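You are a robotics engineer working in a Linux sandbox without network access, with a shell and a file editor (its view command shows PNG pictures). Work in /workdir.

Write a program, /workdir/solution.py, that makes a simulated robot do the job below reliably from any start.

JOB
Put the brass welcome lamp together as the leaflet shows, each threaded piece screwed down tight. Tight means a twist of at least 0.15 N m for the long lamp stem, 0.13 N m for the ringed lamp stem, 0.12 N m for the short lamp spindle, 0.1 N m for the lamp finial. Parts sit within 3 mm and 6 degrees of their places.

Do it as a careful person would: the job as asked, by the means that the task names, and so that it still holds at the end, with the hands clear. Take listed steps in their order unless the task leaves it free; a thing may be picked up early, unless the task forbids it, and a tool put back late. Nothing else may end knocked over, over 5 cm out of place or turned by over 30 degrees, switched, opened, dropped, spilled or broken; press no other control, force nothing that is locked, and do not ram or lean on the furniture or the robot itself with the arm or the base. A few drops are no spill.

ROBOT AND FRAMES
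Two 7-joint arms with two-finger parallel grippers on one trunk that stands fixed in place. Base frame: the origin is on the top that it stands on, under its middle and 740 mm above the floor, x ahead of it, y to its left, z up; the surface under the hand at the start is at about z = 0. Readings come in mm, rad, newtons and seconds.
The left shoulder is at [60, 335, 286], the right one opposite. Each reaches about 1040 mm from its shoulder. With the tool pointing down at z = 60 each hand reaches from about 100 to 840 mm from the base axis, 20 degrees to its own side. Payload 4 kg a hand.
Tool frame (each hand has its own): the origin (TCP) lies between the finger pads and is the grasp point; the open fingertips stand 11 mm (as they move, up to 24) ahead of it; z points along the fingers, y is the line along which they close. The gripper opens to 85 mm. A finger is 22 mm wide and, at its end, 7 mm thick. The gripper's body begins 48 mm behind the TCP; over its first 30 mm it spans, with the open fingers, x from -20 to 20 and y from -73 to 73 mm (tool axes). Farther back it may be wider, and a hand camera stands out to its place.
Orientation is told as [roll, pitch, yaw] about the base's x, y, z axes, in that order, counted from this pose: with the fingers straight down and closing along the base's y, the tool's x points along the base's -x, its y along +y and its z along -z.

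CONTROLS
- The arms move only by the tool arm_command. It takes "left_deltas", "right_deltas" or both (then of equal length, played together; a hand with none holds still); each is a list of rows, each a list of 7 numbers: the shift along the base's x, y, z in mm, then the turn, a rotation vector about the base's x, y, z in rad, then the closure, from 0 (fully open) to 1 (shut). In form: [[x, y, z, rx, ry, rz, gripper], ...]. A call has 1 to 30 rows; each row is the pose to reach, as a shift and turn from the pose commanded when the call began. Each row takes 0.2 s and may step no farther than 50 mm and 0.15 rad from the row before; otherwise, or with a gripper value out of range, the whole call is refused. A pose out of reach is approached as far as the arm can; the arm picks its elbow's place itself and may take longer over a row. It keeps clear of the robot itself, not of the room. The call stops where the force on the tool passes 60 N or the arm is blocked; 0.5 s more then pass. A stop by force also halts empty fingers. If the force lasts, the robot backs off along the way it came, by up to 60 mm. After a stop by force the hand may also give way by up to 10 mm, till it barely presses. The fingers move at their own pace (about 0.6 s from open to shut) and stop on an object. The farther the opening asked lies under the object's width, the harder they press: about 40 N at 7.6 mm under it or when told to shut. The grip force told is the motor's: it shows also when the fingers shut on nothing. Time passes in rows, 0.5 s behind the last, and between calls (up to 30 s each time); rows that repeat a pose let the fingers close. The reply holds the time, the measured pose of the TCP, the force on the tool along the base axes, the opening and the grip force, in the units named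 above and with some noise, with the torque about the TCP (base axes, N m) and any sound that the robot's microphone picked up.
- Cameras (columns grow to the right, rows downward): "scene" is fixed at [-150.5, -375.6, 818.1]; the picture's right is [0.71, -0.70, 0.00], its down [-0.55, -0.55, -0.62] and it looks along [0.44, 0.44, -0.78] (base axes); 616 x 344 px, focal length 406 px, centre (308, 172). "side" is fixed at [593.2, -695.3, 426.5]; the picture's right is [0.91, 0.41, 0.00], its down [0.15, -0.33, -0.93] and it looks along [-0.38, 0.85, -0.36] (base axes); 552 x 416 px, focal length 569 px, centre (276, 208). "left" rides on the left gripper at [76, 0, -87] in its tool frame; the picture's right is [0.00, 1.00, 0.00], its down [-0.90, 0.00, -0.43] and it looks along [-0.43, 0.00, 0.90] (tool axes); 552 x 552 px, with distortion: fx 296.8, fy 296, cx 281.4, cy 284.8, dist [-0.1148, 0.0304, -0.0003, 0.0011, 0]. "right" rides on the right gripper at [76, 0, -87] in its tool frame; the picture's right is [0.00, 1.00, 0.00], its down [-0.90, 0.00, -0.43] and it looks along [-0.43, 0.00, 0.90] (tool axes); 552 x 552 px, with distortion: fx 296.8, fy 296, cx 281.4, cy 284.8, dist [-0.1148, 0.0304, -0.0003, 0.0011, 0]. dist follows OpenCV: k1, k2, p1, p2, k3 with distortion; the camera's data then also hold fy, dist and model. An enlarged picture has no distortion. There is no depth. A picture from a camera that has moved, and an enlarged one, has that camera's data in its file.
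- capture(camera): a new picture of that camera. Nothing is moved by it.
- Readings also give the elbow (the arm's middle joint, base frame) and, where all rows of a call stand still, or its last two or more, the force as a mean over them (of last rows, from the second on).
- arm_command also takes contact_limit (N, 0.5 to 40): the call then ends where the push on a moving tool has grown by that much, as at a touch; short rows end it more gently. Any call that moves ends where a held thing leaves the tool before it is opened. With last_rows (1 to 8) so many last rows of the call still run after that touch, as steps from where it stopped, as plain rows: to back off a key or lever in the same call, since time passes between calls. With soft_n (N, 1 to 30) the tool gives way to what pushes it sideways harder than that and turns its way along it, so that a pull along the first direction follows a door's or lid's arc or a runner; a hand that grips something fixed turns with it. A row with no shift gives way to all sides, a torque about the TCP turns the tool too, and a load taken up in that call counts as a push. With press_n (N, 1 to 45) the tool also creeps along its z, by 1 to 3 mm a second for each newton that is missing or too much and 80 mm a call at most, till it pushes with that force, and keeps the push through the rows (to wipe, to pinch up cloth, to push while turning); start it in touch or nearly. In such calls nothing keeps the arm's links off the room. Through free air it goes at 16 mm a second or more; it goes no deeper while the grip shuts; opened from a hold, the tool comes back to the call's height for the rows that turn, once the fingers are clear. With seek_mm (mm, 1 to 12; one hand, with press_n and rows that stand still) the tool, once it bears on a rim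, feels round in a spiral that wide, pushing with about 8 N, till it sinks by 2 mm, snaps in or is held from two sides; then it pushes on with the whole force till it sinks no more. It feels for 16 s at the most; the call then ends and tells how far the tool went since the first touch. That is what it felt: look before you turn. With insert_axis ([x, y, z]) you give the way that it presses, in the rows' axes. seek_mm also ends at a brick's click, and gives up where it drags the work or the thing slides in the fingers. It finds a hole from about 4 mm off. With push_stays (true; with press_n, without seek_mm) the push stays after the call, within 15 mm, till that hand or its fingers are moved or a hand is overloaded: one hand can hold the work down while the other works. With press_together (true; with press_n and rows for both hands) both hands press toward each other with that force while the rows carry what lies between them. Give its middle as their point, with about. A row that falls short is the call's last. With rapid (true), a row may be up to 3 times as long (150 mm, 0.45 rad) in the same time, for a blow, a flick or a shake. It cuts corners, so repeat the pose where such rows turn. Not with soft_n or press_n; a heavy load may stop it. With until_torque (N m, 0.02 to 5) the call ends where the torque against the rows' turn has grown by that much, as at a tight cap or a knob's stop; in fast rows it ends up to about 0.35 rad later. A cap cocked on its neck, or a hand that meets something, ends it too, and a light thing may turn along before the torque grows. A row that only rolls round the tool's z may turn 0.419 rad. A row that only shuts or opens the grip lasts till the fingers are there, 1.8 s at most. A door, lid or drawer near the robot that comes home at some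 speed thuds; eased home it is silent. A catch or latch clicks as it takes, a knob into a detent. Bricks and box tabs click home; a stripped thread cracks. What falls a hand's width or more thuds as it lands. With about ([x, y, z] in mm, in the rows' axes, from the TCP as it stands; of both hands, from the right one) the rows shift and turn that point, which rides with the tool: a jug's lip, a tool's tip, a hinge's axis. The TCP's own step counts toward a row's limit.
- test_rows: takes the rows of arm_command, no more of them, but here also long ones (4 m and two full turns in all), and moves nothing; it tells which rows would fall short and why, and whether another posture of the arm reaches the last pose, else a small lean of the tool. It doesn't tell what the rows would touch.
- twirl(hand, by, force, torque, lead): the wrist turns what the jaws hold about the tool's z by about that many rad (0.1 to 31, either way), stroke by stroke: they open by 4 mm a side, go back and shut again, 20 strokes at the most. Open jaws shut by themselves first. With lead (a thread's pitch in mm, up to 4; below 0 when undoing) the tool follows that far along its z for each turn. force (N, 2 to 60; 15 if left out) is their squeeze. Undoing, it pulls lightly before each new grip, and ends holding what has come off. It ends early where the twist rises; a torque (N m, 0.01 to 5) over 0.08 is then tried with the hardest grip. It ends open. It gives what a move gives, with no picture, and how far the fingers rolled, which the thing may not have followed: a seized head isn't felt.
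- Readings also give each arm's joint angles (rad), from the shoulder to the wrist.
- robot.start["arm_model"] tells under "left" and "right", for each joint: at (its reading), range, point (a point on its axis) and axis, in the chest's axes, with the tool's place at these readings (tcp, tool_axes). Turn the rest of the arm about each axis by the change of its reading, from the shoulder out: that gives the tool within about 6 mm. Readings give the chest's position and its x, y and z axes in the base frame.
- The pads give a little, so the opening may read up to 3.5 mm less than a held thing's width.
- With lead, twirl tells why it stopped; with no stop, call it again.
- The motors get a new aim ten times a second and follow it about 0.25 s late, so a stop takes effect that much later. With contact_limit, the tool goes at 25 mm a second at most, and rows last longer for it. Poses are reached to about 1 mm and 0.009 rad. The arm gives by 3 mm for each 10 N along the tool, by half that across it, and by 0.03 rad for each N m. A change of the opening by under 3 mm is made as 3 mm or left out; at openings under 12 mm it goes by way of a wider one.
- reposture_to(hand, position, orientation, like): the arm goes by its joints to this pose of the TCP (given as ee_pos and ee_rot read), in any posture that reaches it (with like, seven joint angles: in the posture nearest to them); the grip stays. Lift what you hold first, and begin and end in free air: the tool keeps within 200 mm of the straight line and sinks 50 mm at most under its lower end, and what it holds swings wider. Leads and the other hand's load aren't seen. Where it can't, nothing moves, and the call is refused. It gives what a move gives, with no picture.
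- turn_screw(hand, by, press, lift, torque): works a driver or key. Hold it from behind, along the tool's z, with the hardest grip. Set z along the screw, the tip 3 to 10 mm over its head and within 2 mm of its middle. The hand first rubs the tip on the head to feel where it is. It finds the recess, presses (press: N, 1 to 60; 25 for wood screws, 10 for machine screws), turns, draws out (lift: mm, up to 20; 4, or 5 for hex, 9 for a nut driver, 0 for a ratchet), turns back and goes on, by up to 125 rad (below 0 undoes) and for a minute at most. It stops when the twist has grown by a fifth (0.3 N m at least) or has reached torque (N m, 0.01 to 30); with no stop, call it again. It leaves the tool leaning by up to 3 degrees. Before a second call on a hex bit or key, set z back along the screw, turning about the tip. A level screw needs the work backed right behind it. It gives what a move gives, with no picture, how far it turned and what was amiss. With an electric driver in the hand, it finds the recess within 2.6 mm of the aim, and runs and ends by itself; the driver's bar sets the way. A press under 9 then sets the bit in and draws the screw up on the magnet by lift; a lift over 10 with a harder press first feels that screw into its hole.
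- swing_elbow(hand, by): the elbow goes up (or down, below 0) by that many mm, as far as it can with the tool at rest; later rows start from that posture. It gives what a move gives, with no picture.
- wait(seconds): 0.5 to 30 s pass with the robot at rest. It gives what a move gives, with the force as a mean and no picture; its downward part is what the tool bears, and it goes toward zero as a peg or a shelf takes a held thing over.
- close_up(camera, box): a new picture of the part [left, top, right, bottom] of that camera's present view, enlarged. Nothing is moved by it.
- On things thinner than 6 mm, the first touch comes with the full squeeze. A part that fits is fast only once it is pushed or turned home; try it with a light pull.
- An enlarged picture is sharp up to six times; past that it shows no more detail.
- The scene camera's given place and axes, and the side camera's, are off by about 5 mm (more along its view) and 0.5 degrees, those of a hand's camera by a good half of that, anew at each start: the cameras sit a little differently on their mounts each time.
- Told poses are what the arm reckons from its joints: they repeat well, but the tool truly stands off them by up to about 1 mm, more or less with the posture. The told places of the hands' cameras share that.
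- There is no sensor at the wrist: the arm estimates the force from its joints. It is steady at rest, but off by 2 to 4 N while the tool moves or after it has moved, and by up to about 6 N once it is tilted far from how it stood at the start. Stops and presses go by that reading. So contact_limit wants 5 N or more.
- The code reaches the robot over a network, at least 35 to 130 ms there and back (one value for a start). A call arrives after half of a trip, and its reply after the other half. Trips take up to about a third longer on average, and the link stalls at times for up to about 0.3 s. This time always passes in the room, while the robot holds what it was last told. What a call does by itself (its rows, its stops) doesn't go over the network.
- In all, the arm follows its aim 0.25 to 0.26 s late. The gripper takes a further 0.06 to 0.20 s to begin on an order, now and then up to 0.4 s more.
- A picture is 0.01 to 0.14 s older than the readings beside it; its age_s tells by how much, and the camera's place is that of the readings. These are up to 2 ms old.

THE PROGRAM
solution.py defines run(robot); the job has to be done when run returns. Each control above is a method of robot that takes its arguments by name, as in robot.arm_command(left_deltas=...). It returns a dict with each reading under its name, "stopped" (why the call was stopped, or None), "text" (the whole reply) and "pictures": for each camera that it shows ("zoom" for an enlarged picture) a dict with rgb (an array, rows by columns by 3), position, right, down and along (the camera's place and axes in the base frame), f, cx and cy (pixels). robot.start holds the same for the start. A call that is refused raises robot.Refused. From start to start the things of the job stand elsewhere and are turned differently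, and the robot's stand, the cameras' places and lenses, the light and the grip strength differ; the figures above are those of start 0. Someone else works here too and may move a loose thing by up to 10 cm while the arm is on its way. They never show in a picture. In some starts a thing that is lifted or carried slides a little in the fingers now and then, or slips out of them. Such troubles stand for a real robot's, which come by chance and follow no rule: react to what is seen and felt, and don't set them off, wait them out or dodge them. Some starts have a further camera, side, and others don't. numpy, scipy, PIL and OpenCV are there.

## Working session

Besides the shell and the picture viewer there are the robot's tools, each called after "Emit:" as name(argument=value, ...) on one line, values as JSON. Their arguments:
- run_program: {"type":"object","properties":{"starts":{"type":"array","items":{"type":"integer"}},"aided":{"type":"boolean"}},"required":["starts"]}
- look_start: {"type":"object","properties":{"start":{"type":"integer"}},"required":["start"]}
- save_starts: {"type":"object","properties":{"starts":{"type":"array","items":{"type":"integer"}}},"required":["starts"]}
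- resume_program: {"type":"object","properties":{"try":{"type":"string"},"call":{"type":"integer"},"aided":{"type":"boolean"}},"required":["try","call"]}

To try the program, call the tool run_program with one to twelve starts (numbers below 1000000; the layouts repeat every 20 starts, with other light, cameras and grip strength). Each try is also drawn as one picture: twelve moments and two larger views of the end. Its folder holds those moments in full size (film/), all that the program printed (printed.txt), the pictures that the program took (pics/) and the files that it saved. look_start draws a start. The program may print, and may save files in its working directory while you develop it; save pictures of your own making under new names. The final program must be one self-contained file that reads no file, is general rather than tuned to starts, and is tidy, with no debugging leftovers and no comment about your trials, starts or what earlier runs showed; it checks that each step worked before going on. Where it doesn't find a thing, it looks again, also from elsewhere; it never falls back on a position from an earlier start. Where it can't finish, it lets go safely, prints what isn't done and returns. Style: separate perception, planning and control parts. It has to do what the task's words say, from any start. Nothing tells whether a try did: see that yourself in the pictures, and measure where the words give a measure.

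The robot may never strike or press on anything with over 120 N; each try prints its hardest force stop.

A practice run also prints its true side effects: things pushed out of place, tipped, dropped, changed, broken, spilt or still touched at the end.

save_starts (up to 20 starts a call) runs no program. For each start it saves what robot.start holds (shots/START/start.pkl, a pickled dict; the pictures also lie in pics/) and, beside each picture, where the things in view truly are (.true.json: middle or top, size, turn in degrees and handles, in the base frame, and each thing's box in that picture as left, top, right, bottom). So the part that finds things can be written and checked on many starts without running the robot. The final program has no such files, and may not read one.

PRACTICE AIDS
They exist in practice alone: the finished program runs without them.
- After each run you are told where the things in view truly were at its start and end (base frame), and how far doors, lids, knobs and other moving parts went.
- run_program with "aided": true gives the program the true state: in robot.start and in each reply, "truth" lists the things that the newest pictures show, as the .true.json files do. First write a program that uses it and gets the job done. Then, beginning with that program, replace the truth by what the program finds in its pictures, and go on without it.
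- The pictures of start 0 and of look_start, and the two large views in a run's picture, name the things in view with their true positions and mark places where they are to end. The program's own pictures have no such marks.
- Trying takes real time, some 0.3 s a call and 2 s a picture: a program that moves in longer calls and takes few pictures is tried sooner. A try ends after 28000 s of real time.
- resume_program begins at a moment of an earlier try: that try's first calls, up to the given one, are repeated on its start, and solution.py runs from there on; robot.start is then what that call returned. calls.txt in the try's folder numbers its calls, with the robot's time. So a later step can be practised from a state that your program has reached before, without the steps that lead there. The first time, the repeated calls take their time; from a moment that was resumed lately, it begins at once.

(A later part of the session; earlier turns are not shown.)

Emit:
run_program(starts=[2,8,13,16], aided=true)

```text
start 2: the program crashed; ended at 71 s after 459 calls; force stops 0; side effects: none; picture: runs/011_start2/film.png
truly, at the start (base frame, mm): lamp foot middle [295.0, -69.0, 30.0], turned -91.0 degrees; lamp drip dish middle [340.0, 97.0, 8.0], turned -148.0 degrees; wide lamp collar middle [131.0, -87.0, 6.0], turned -50.0 degrees; lamp oil bowl middle [237.0, -261.0, 12.0], turned -127.0 degrees; small lamp collar middle [307.0, 350.0, 6.0], turned -134.0 degrees; long lamp stem middle [85.0, 41.0, 40.0], turned 144.0 degrees; ringed lamp stem middle [257.0, 231.0, 40.0], turned -92.0 degrees; short lamp spindle middle [226.0, 181.0, 25.0], turned 154.0 degrees; lamp finial middle [391.0, -102.0, 24.0], turned 50.0 degrees; lamp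 leaflet middle [552.0, 50.0, 133.0], turned -87.0 degrees; bell push module middle [260.0, -390.0, 17.0], turned -90.0 degrees; cover frame middle [355.0, -460.0, 4.0], turned -90.0 degrees
truly, at the end (base frame, mm): lamp foot middle [295.0, -69.0, 30.0], turned -91.0 degrees; lamp drip dish middle [340.0, 97.0, 8.0], turned -148.0 degrees; wide lamp collar middle [131.0, -87.0, 6.0], turned -50.0 degrees; lamp oil bowl middle [237.0, -261.0, 12.0], turned -127.0 degrees; small lamp collar middle [307.0, 350.0, 6.0], turned -134.0 degrees; long lamp stem middle [85.0, 41.0, 40.0], turned 144.0 degrees; ringed lamp stem middle [257.0, 231.0, 40.0], turned -92.0 degrees; short lamp spindle middle [226.0, 181.0, 25.0], turned 154.0 degrees; lamp finial middle [391.0, -102.0, 24.0], turned 50.0 degrees; lamp leaflet middle [552.0, 50.0, 133.0], turned -87.0 degrees; bell push module middle [260.0, -390.0, 17.0], turned -90.0 degrees; switch module middle [170.0, -390.0, 17.0], turned -90.0 degrees; cover frame middle [355.0, -460.0, 4.0], turned -90.0 degrees; switch module middle [170.0, -460.0, 17.0], turned -90.0 degrees
z 28
480 JJ.                    ..
450 J..                    ..
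420 ...                    ..
390 ...                    ..
360 O..                    ..
330 O..                    ..
300 O........................
270 ..................JJJJJ..
240 ................JJJJJJJJJ
210 ...............JJJJJJJJJJ
180 ..............JJJJ     JJ
150 O.............JJJ       J
120 OOO..........JJJ         
90 OOOO....BBB..JJJ         
60 OOOO...BBBBB.JJJ         
z 260
480 JJJ                    ..
450 JJ.                    ..
420 J..                    ..
390 J..                    ..
360 ...                    ..
330 O..                    ..
300 O........................
270 .........................
240 .........................
210 .........................
180 ..................     ..
150 O................       .
120 O...............         
90 O...............         
60 OOO.............         
Traceback (most recent call last):
  File "solution.py", line 103, in run
    print(last)
          ^^^^
UnboundLocalError: cannot access local variable 'last' where it is not associated with a value

start 8: the program ran to its end; ended at 34 s after 31 calls; force stops 0; side effects: none; picture: runs/011_start8/film.png
truly, at the start (base frame, mm): lamp foot middle [215.0, -82.0, 30.0], turned -92.0 degrees; lamp drip dish middle [231.0, 170.0, 8.0], turned 123.0 degrees; wide lamp collar middle [154.0, -193.0, 6.0], turned 105.0 degrees; lamp oil bowl middle [300.0, -234.0, 12.0], turned 132.0 degrees; small lamp collar middle [391.0, -61.0, 6.0], turned 104.0 degrees; long lamp stem middle [80.0, -99.0, 40.0], turned -144.0 degrees; ringed lamp stem middle [228.0, 23.0, 40.0], turned -149.0 degrees; short lamp spindle middle [277.0, 34.0, 25.0], turned 90.0 degrees; lamp finial middle [352.0, -10.0, 24.0], turned 97.0 degrees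; lamp leaflet middle [536.0, -91.0, 133.0], turned -89.0 degrees; bell push module middle [260.0, -490.0, 17.0], turned -90.0 degrees; cover frame middle [355.0, -560.0, 4.0], turned -90.0 degrees; pilot light module middle [260.0, -560.0, 16.0], turned -90.0 degrees; switch module middle [170.0, -490.0, 17.0], turned -90.0 degrees
truly, at the end (base frame, mm): lamp foot middle [215.0, -82.0, 30.0], turned -92.0 degrees; lamp drip dish middle [231.0, 170.0, 8.0], turned 123.0 degrees; wide lamp collar middle [154.0, -193.0, 6.0], turned 105.0 degrees; lamp oil bowl middle [300.0, -234.0, 12.0], turned 132.0 degrees; small lamp collar middle [391.0, -61.0, 6.0], turned 104.0 degrees; long lamp stem middle [80.0, -99.0, 40.0], turned -144.0 degrees; ringed lamp stem middle [228.0, 23.0, 40.0], turned -149.0 degrees; short lamp spindle middle [277.0, 34.0, 25.0], turned 90.0 degrees; lamp finial middle [352.0, -10.0, 24.0], turned 97.0 degrees; bell push module middle [260.0, -490.0, 17.0], turned -90.0 degrees; switch module middle [170.0, -490.0, 17.0], turned -90.0 degrees; pilot light module middle [260.0, -560.0, 16.0], turned -90.0 degrees; cover frame middle [355.0, -560.0, 4.0], turned -90.0 degrees

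start 13: the program ran to its end; ended at 32 s after 28 calls; force stops 0; side effects: none; picture: runs/011_start13/film.png
truly, at the start (base frame, mm): lamp foot middle [204.0, 141.0, 30.0], turned -100.0 degrees; lamp drip dish middle [89.0, -159.0, 8.0], turned -155.0 degrees; wide lamp collar middle [190.0, -242.0, 6.0], turned 21.0 degrees; lamp oil bowl middle [389.0, -176.0, 12.0], turned 86.0 degrees; small lamp collar middle [336.0, 60.0, 6.0], turned 55.0 degrees; long lamp stem middle [423.0, 27.0, 40.0], turned 24.0 degrees; ringed lamp stem middle [256.0, 38.0, 40.0], turned -145.0 degrees; short lamp spindle middle [91.0, 86.0, 25.0], turned -109.0 degrees; lamp finial middle [235.0, -65.0, 24.0], turned 176.0 degrees; lamp leaflet middle [449.0, 204.0, 133.0], turned -46.0 degrees; bell push module middle [530.0, -304.0, 17.0], turned -45.0 degrees; switch module middle [467.0, -368.0, 17.0], turned -45.0 degrees; pilot light module middle [580.0, -354.0, 16.0], turned -45.0 degrees; switch module middle [516.0, -417.0, 17.0], turned -45.0 degrees; cover frame middle [647.0, -286.0, 4.0], turned -45.0 degrees; fuse holder module middle [629.0, -403.0, 18.0], turned -45.0 degrees
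truly, at the end (base frame, mm): lamp foot middle [204.0, 141.0, 30.0], turned -100.0 degrees; lamp drip dish middle [89.0, -159.0, 8.0], turned -155.0 degrees; wide lamp collar middle [190.0, -242.0, 6.0], turned 21.0 degrees; lamp oil bowl middle [389.0, -176.0, 12.0], turned 86.0 degrees; small lamp collar middle [336.0, 60.0, 6.0], turned 55.0 degrees; long lamp stem middle [423.0, 27.0, 40.0], turned 24.0 degrees; ringed lamp stem middle [256.0, 38.0, 40.0], turned -145.0 degrees; short lamp spindle middle [91.0, 86.0, 25.0], turned -109.0 degrees; lamp finial middle [235.0, -65.0, 24.0], turned 176.0 degrees; lamp leaflet middle [449.0, 204.0, 133.0], turned -46.0 degrees; switch module middle [467.0, -368.0, 17.0], turned -45.0 degrees; switch module middle [516.0, -417.0, 17.0], turned -45.0 degrees; bell push module middle [530.0, -304.0, 17.0], turned -45.0 degrees

start 16: the program ran to its end; ended at 34 s after 30 calls; force stops 0; side effects: none; picture: runs/011_start16/film.png
truly, at the start (base frame, mm): lamp foot middle [362.0, 303.0, 30.0], turned 154.0 degrees; lamp drip dish middle [63.0, 159.0, 8.0], turned 111.0 degrees; wide lamp collar middle [386.0, 49.0, 6.0], turned -70.0 degrees; lamp oil bowl middle [319.0, -149.0, 12.0], turned -60.0 degrees; small lamp collar middle [119.0, -12.0, 6.0], turned -175.0 degrees; long lamp stem middle [195.0, 114.0, 40.0], turned -83.0 degrees; ringed lamp stem middle [277.0, 104.0, 40.0], turned 79.0 degrees; short lamp spindle middle [338.0, 427.0, 25.0], turned -83.0 degrees; lamp finial middle [323.0, 62.0, 24.0], turned -175.0 degrees; lamp leaflet middle [585.0, 167.0, 133.0], turned -92.0 degrees
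truly, at the end (base frame, mm): lamp foot middle [362.0, 303.0, 30.0], turned 154.0 degrees; lamp drip dish middle [63.0, 159.0, 8.0], turned 111.0 degrees; wide lamp collar middle [386.0, 49.0, 6.0], turned -70.0 degrees; lamp oil bowl middle [319.0, -149.0, 12.0], turned -60.0 degrees; small lamp collar middle [119.0, -12.0, 6.0], turned -175.0 degrees; long lamp stem middle [195.0, 114.0, 40.0], turned -83.0 degrees; ringed lamp stem middle [277.0, 104.0, 40.0], turned 79.0 degrees; short lamp spindle middle [338.0, 427.0, 25.0], turned -83.0 degrees; lamp finial middle [323.0, 62.0, 24.0], turned -175.0 degrees; bell push module middle [310.0, -340.0, 17.0], turned -90.0 degrees; pilot light module middle [310.0, -410.0, 16.0], turned -90.0 degrees; switch module middle [220.0, -340.0, 17.0], turned -90.0 degrees; switch module middle [220.0, -410.0, 17.0], turned -90.0 degrees; fuse holder module middle [310.0, -480.0, 18.0], turned -90.0 degrees; cover frame middle [405.0, -410.0, 4.0], turned -90.0 degrees; switch module middle [220.0, -480.0, 17.0], turned -90.0 degrees
```

```bash
cd /workdir && ls && cat dev/lib0.py && cat dev/mont.py && ls runs
```

```text
dev
pics
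runs
shots
solution.py
start0
import numpy as np, cv2, pickle, math
from scipy.spatial.transform import Rotation as Rot
FL=np.diag([-1.,1,-1])
def save(n,p):
    cv2.imwrite(n+'.png',p['rgb'][:,:,::-1]); pickle.dump(p,open(n+'.pkl','wb'))
def extra(r):
    return [l for l in r['text'].split('\n') if not l.startswith(('left_','right_','clock','chest','stops so far','right joints','left joints'))]
class H:
    def __init__(s,robot):
        s.robot=robot; s.last=robot.start
        s.g={'left':0,'right':0}
    def pos(s,h): return np.array(s.last[h+'_ee_pos'],float)
    def rot(s,h): return Rot.from_euler('xyz',s.last[h+'_ee_rot'])
    def call(s,name,**kw):
        r=getattr(s.robot,name)(**kw)
        if 'left_ee_pos' in r: s.last=r
        e=extra(r)
        if e and name not in('capture','close_up'): print('  >>',name,e)
        return r
    def move(s,h,p=None,rpy=None,g=None,step=40,hold=0,**kw):
        d=np.zeros(3) if p is None else np.array(p,float)-s.pos(h)
        w=np.zeros(3) if rpy is None else (Rot.from_euler('xyz',rpy)*s.rot(h).inv()).as_rotvec()
        return s.rel(h,d,w,g,step,hold,**kw)
    def rel(s,h,d=(0,0,0),w=(0,0,0),g=None,step=40,hold=0,wstep=0.14,**kw):
        d=np.array(d,float); w=np.array(w,float)
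        g=s.g[h] if g is None else g
        n=min(30-hold,max(1,math.ceil(np.linalg.norm(d)/step),math.ceil(np.linalg.norm(w)/wstep)))
        rows=[[float(x) for x in [*(d*(i+1)/n),*(w*(i+1)/n),g]] for i in range(n)]
        rows+=[rows[-1]]*hold
        s.g[h]=g
        return s.call('arm_command',**{h+'_deltas':rows},**kw)
    def st(s,h,tag=''):
        r=s.last; print(tag,r['clock'],r[h+'_ee_pos'],r[h+'_ee_rot'],'F',r[h+'_contact_force'],'T',r[h+'_ft_torque'],'w',r[h+'_grip_width'],r[h+'_grasp_force'])
def proj(p,X):
    d=np.asarray(X,float)-p['position']; z=d@p['along']; x=d@p['right']/z; y=d@p['down']/z
    if 'dist' in p:
        k1,k2,p1,p2,k3=p['dist']; r2=x*x+y*y; k=1+k1*r2+k2*r2*r2
        x,y=x*k+2*p1*x*y+p2*(r2+2*x*x), y*k+p1*(r2+2*y*y)+2*p2*x*y
    return np.stack([p['f']*x+p['cx'],p.get('fy',p['f'])*y+p['cy']],-1)
def truth(r): return {t['name']:t for t in r['truth']}
def tcp_for_cam(C,rpy):
    R=Rot.from_euler('xyz',rpy).as_matrix()@FL
    return np.array(C,float)-R@np.array([76,0,-87.])
def zoom(robot,cam,p,X,half):
    c=proj(p,X); half=int(half); c=np.clip(c,half,552-half)
    return robot.close_up(camera=cam,box=[int(c[0]-half),int(c[1]-half),int(c[0]+half),int(c[1]+half)])['pictures']['zoom']
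def fk(model,q,chest):
    T=np.eye(4); pts=[]
    for a,p,q0,qi in zip(model['axis'],model['point'],model['at'],q):
        a=np.array(a)/np.linalg.norm(a); p=np.array(p)
        pts.append(T[:3,:3]@p+T[:3,3]+chest)
        M=np.eye(4); M[:3,:3]=Rot.from_rotvec(a*(qi-q0)).as_matrix(); M[:3,3]=p-M[:3,:3]@p
        T=T@M
    return T[:3,:3]@model['tcp']+T[:3,3]+chest, T[:3,:3]@np.array(model['tool_axes']).T, np.array(pts)
def wrap(a): return (a+np.pi)%(2*np.pi)-np.pi
def planar(h,p,yaw):
    s=1 if h=='left' else -1
    d=np.array(p[:2])-[60,330*s]; az=np.arctan2(d[1],d[0]); r=np.hypot(*d); z=p[2]+309.6-286
    L=np.hypot(r,z); a,b=420.8,314.3
    q4=np.arccos((L*L-a*a-b*b)/(2*a*b)); q2=np.arctan2(r,z)-np.arctan2(b*np.sin(q4),a+b*np.cos(q4))
    q1=-s*az; q7=wrap(s*(np.pi+az-yaw))
    return [float(x) for x in (q1,q2,0,q4,0,np.pi-q2-q4,q7)]
def azim(h,p):
    s=1 if h=='left' else -1
    return np.arctan2(p[1]-330*s,p[0]-60)
def repost(H_,h,p,yaw):
    return H_.call('reposture_to',hand=h,position=[float(x) for x in p],orientation=[0,0,float(wrap(yaw))],like=planar(h,p,yaw))
import cv2,numpy as np,sys
out,cols,size,flip=sys.argv[1],int(sys.argv[2]),int(sys.argv[3]),int(sys.argv[4])
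ims=[]
for f in sys.argv[5:]:
    a=cv2.imread(f)
    if flip: a=a[::-1,::-1]
    s=size/max(a.shape[:2]); a=cv2.resize(a,None,fx=s,fy=s,interpolation=cv2.INTER_AREA if s<1 else cv2.INTER_CUBIC)
    a=np.ascontiguousarray(a); cv2.putText(a,f.split('/')[-1][:-4],(3,14),0,0.5,(255,255,255),1)
    ims.append(a)
H=max(a.shape[0] for a in ims); W=max(a.shape[1] for a in ims)
ims=[cv2.copyMakeBorder(a,0,H-a.shape[0],0,W-a.shape[1],0) for a in ims]
while len(ims)%cols: ims.append(ims[0]*0)
cv2.imwrite(out,np.vstack([np.hstack(ims[i:i+cols]) for i in range(0,len(ims),cols)]))
002_start4
003_start4
004_start4
005_start4
006_start19
007_start3
008_start3
009_start3
010_start1
010_start9
011_start13
011_start16
011_start2
011_start8
```

```bash
cd /workdir && cat solution.py && python3 -c "
import pickle
for s in (2,8,13,16):
    pics,tr=pickle.load(open(f'runs/011_start{s}/data.pkl','rb'))
    print(s,len(pics),[(p['hand'][0],p['tag'][:14]) for p in pics])
print(pics[0].keys())
print(tr)
"
```

```text
import numpy as np, cv2, pickle, math
from scipy.spatial.transform import Rotation as Rot
FL=np.diag([-1.,1,-1])
def save(n,p):
    cv2.imwrite(n+'.png',p['rgb'][:,:,::-1]); pickle.dump(p,open(n+'.pkl','wb'))
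def extra(r):
    return [l for l in r['text'].split('\n') if not l.startswith(('left_','right_','clock','chest','stops so far','right joints','left joints'))]
class H:
    def __init__(s,robot):
        s.robot=robot; s.last=robot.start
        s.g={'left':0,'right':0}
    def pos(s,h): return np.array(s.last[h+'_ee_pos'],float)
    def rot(s,h): return Rot.from_euler('xyz',s.last[h+'_ee_rot'])
    def call(s,name,**kw):
        r=getattr(s.robot,name)(**kw)
        if 'left_ee_pos' in r: s.last=r
        e=extra(r)
        if e and name not in('capture','close_up'): print('  >>',name,e)
        return r
    def move(s,h,p=None,rpy=None,g=None,step=40,hold=0,**kw):
        d=np.zeros(3) if p is None else np.array(p,float)-s.pos(h)
        w=np.zeros(3) if rpy is None else (Rot.from_euler('xyz',rpy)*s.rot(h).inv()).as_rotvec()
        return s.rel(h,d,w,g,step,hold,**kw)
    def rel(s,h,d=(0,0,0),w=(0,0,0),g=None,step=40,hold=0,wstep=0.14,**kw):
        d=np.array(d,float); w=np.array(w,float)
        g=s.g[h] if g is None else g
        n=min(30-hold,max(1,math.ceil(np.linalg.norm(d)/step),math.ceil(np.linalg.norm(w)/wstep)))
        rows=[[float(x) for x in [*(d*(i+1)/n),*(w*(i+1)/n),g]] for i in range(n)]
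        rows+=[rows[-1]]*hold
        s.g[h]=g
        return s.call('arm_command',**{h+'_deltas':rows},**kw)
    def st(s,h,tag=''):
        r=s.last; print(tag,r['clock'],r[h+'_ee_pos'],r[h+'_ee_rot'],'F',r[h+'_contact_force'],'T',r[h+'_ft_torque'],'w',r[h+'_grip_width'],r[h+'_grasp_force'])
def proj(p,X):
    d=np.asarray(X,float)-p['position']; z=d@p['along']; x=d@p['right']/z; y=d@p['down']/z
    if 'dist' in p:
        k1,k2,p1,p2,k3=p['dist']; r2=x*x+y*y; k=1+k1*r2+k2*r2*r2
        x,y=x*k+2*p1*x*y+p2*(r2+2*x*x), y*k+p1*(r2+2*y*y)+2*p2*x*y
    return np.stack([p['f']*x+p['cx'],p.get('fy',p['f'])*y+p['cy']],-1)
def truth(r): return {t['name']:t for t in r['truth']}
def tcp_for_cam(C,rpy):
    R=Rot.from_euler('xyz',rpy).as_matrix()@FL
    return np.array(C,float)-R@np.array([76,0,-87.])
def zoom(robot,cam,p,X,half):
    c=proj(p,X); half=int(half); c=np.clip(c,half,552-half)
    return robot.close_up(camera=cam,box=[int(c[0]-half),int(c[1]-half),int(c[0]+half),int(c[1]+half)])['pictures']['zoom']
def fk(model,q,chest):
    T=np.eye(4); pts=[]
    for a,p,q0,qi in zip(model['axis'],model['point'],model['at'],q):
        a=np.array(a)/np.linalg.norm(a); p=np.array(p)
        pts.append(T[:3,:3]@p+T[:3,3]+chest)
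        M=np.eye(4); M[:3,:3]=Rot.from_rotvec(a*(qi-q0)).as_matrix(); M[:3,3]=p-M[:3,:3]@p
        T=T@M
    return T[:3,:3]@model['tcp']+T[:3,3]+chest, T[:3,:3]@np.array(model['tool_axes']).T, np.array(pts)
def wrap(a): return (a+np.pi)%(2*np.pi)-np.pi
def planar(h,p,yaw):
    s=1 if h=='left' else -1
    d=np.array(p[:2])-[60,330*s]; az=np.arctan2(d[1],d[0]); r=np.hypot(*d); z=p[2]+309.6-286
    L=np.hypot(r,z); a,b=420.8,314.3
    q4=np.arccos((L*L-a*a-b*b)/(2*a*b)); q2=np.arctan2(r,z)-np.arctan2(b*np.sin(q4),a+b*np.cos(q4))
    q1=-s*az; q7=wrap(s*(np.pi+az-yaw))
    return [float(x) for x in (q1,q2,0,q4,0,np.pi-q2-q4,q7)]
def azim(h,p):
    s=1 if h=='left' else -1
    return np.arctan2(p[1]-330*s,p[0]-60)
def repost(H_,h,p,yaw):
    return H_.call('reposture_to',hand=h,position=[float(x) for x in p],orientation=[0,0,float(wrap(yaw))],like=planar(h,p,yaw))
def run(robot):
    h=H(robot); T=truth(robot.start); data=[]
    def keep(p,hand,tag):
        p=dict(p); p['tcp']=h.pos(hand); p['rot']=h.last[hand+'_ee_rot']; p['hand']=hand; p['tag']=tag; data.append(p); return p
    for hand,s in(('left',1),('right',-1)):
        h.move(hand,[h.pos(hand)[0]-30,h.pos(hand)[1],380])
    for hand,s in(('left',1),('right',-1)):
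        repost(h,hand,[320,s*370,400],np.pi)
    for hand,s in(('left',1),('right',-1)):
        for P in ([430,230*s,340],[250,170*s,340]):
            h.move(hand,P,[0,0,np.pi])
            r=h.call('capture',camera=hand); p=keep(r['pictures'][hand],hand,'wide'); T.update(truth(r)); p['truth']=r['truth']
            for n,t in T.items():
                if 'lamp' not in n or 'leaf' in n: continue
                c=np.array(t['centre']); q=proj(p,c)
                if 30<q[0]<520 and 30<q[1]<310 and s*c[1]>-60:
                    keep(zoom(robot,hand,p,c,max(46,0.62*max(t['size'])*297/np.linalg.norm(c-p['position']))),hand,n)
        h.move(hand,[320,s*370,400])
    pickle.dump((data,T),open('data.pkl','wb'))
    if abs(robot.start['right_ee_pos'][0]-514.5)<0.3:
        hand='right'; repost(h,hand,[300,-100,200],np.pi+0.7)
        for z in (28,260):
          print('z',z)
          for x in range(480,30,-30):
            row=''
            for y in range(270,-460,-30):
                if x>300 and -400<y<200: row+=' '; continue
                a=azim(hand,[x,y]); d=np.array([x,y,z])-h.pos(hand)
                if np.hypot(x-60,y+330)<150: row+=' '; continue
                w=float(a-0.7)
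                r=robot.test_rows(right_deltas=[[float(d[0]),float(d[1]),max(0,float(d[2])),0,0,w,0],[*map(float,d),0,0,w,0]])
                t=r['text']
                row+='.' if 'fall short' not in t else 'B' if 'body' in t else 'J' if 'joint' in t else 'O' if 'other arm' in t else 'R'
                if row[-1]=='R': last=t
            print(x,row)
        print(last)
2 16 [('l', 'wide'), ('l', 'lamp drip dish'), ('l', 'small lamp col'), ('l', 'wide'), ('l', 'lamp drip dish'), ('l', 'small lamp col'), ('l', 'ringed lamp st'), ('l', 'short lamp spi'), ('r', 'wide'), ('r', 'lamp foot'), ('r', 'lamp finial'), ('r', 'wide'), ('r', 'lamp foot'), ('r', 'wide lamp coll'), ('r', 'lamp oil bowl'), ('r', 'lamp finial')]
8 21 [('l', 'wide'), ('l', 'short lamp spi'), ('l', 'lamp finial'), ('l', 'wide'), ('l', 'lamp drip dish'), ('l', 'ringed lamp st'), ('l', 'short lamp spi'), ('l', 'lamp finial'), ('r', 'wide'), ('r', 'lamp oil bowl'), ('r', 'small lamp col'), ('r', 'short lamp spi'), ('r', 'lamp finial'), ('r', 'wide'), ('r', 'lamp foot'), ('r', 'wide lamp coll'), ('r', 'lamp oil bowl'), ('r', 'small lamp col'), ('r', 'ringed lamp st'), ('r', 'short lamp spi'), ('r', 'lamp finial')]
13 18 [('l', 'wide'), ('l', 'small lamp col'), ('l', 'long lamp stem'), ('l', 'wide'), ('l', 'lamp foot'), ('l', 'small lamp col'), ('l', 'long lamp stem'), ('l', 'ringed lamp st'), ('r', 'wide'), ('r', 'lamp oil bowl'), ('r', 'long lamp stem'), ('r', 'wide'), ('r', 'lamp drip dish'), ('r', 'wide lamp coll'), ('r', 'lamp oil bowl'), ('r', 'long lamp stem'), ('r', 'ringed lamp st'), ('r', 'lamp finial')]
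16 20 [('l', 'wide'), ('l', 'lamp foot'), ('l', 'wide lamp coll'), ('l', 'short lamp spi'), ('l', 'lamp finial'), ('l', 'wide'), ('l', 'lamp foot'), ('l', 'wide lamp coll'), ('l', 'small lamp col'), ('l', 'long lamp stem'), ('l', 'ringed lamp st'), ('l', 'short lamp spi'), ('l', 'lamp finial'), ('r', 'wide'), ('r', 'wide lamp coll'), ('r', 'lamp oil bowl'), ('r', 'wide'), ('r', 'wide lamp coll'), ('r', 'lamp oil bowl'), ('r', 'small lamp col')]
dict_keys(['position', 'right', 'down', 'along', 'f', 'cx', 'cy', 'fy', 'dist', 'model', 'age_s', 'rgb', 'tcp', 'rot', 'hand', 'tag', 'truth'])
{'lamp foot': {'name': 'lamp foot', 'centre': [362.0, 303.0, 30.0], 'size': [110.0, 110.0, 60.0], 'yaw': 154.0, 'tilt': 0, 'foot_top_z': [0.0, 60.0]}, 'lamp drip dish': {'name': 'lamp drip dish', 'centre': [63.0, 159.0, 8.0], 'size': [116.0, 116.0, 16.0], 'yaw': 111.0, 'tilt': 0, 'foot_top_z': [0.0, 16.0]}, 'wide lamp collar': {'name': 'wide lamp collar', 'centre': [386.0, 49.0, 6.0], 'size': [50.0, 50.0, 12.0], 'yaw': -70.0, 'tilt': 0, 'foot_top_z': [0.0, 12.0]}, 'lamp oil bowl': {'name': 'lamp oil bowl', 'centre': [319.0, -149.0, 12.0], 'size': [103.0, 98.0, 23.0], 'yaw': -60.0, 'tilt': 0, 'foot_top_z': [0.0, 23.0]}, 'small lamp collar': {'name': 'small lamp collar', 'centre': [119.0, -12.0, 6.0], 'size': [36.0, 36.0, 11.0], 'yaw': -175.0, 'tilt': 0, 'foot_top_z': [0.0, 11.0]}, 'long lamp stem': {'name': 'long lamp stem', 'centre': [195.0, 114.0, 40.0], 'size': [32.0, 32.0, 80.0], 'yaw': -83.0, 'tilt': 0, 'foot_top_z': [0.0, 80.0]}, 'ringed lamp stem': {'name': 'ringed lamp stem', 'centre': [277.0, 104.0, 40.0], 'size': [28.0, 28.0, 80.0], 'yaw': 79.0, 'tilt': 0, 'foot_top_z': [0.0, 80.0]}, 'short lamp spindle': {'name': 'short lamp spindle', 'centre': [338.0, 427.0, 25.0], 'size': [24.0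, 24.0, 49.0], 'yaw': -83.0, 'tilt': 0, 'foot_top_z': [0.0, 49.0]}, 'lamp finial': {'name': 'lamp finial', 'centre': [323.0, 62.0, 24.0], 'size': [24.0, 24.0, 47.0], 'yaw': -175.0, 'tilt': 0, 'foot_top_z': [0.0, 47.0]}, 'lamp leaflet': {'name': 'lamp leaflet', 'centre': [585.0, 167.0, 133.0], 'size': [420.0, 193.0, 265.0], 'yaw': -92.0, 'tilt': 0, 'foot_top_z': [0.0, 265.0]}, 'bell push module': {'name': 'bell push module', 'centre': [310.0, -340.0, 17.0], 'size': [22.0, 45.0, 33.0], 'yaw': -90.0, 'tilt': 0, 'foot_top_z': [0.0, 33.0]}, 'pilot light module': {'name': 'pilot light module', 'centre': [310.0, -410.0, 16.0], 'size': [22.0, 45.0, 32.0], 'yaw': -90.0, 'tilt': 0, 'foot_top_z': [0.0, 33.0]}, 'switch module': {'name': 'switch module', 'centre': [220.0, -480.0, 17.0], 'size': [22.0, 45.0, 35.0], 'yaw': -90.0, 'tilt': 0, 'foot_top_z': [0.0, 35.0]}, 'cover frame': {'name': 'cover frame', 'centre': [405.0, -410.0, 4.0], 'size': [148.0, 59.0, 8.0], 'yaw': -90.0, 'tilt': 0, 'foot_top_z': [0.0, 8.0]}, 'fuse holder module': {'name': 'fuse holder module', 'centre': [310.0, -480.0, 18.0], 'size': [22.0, 45.0, 35.0], 'yaw': -90.0, 'tilt': 0, 'foot_top_z': [0.0, 35.0]}}
```

```bash
cd /workdir && mkdir -p tmp && python3 -c "
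import pickle,cv2,numpy as np
for s in (2,8,13,16):
    pics,tr=pickle.load(open(f'runs/011_start{s}/data.pkl','rb'))
    for i,p in enumerate(pics):
        cv2.imwrite(f'tmp/s{s}_{i:02d}_{p[\"tag\"].replace(\" \",\"_\")}.png',p['rgb'][:,:,::-1])
" && python3 dev/mont.py tmp/m1.png 4 460 0 tmp/s2_*wide.png tmp/s8_*wide.png tmp/s13_*_wide.png tmp/s16_*_wide.png; python3 dev/mont.py tmp/m2.png 5 380 0 $(ls tmp/s8_* | grep -v '_wide.png') tmp/s13_*long*
```

```text
(no output)
```

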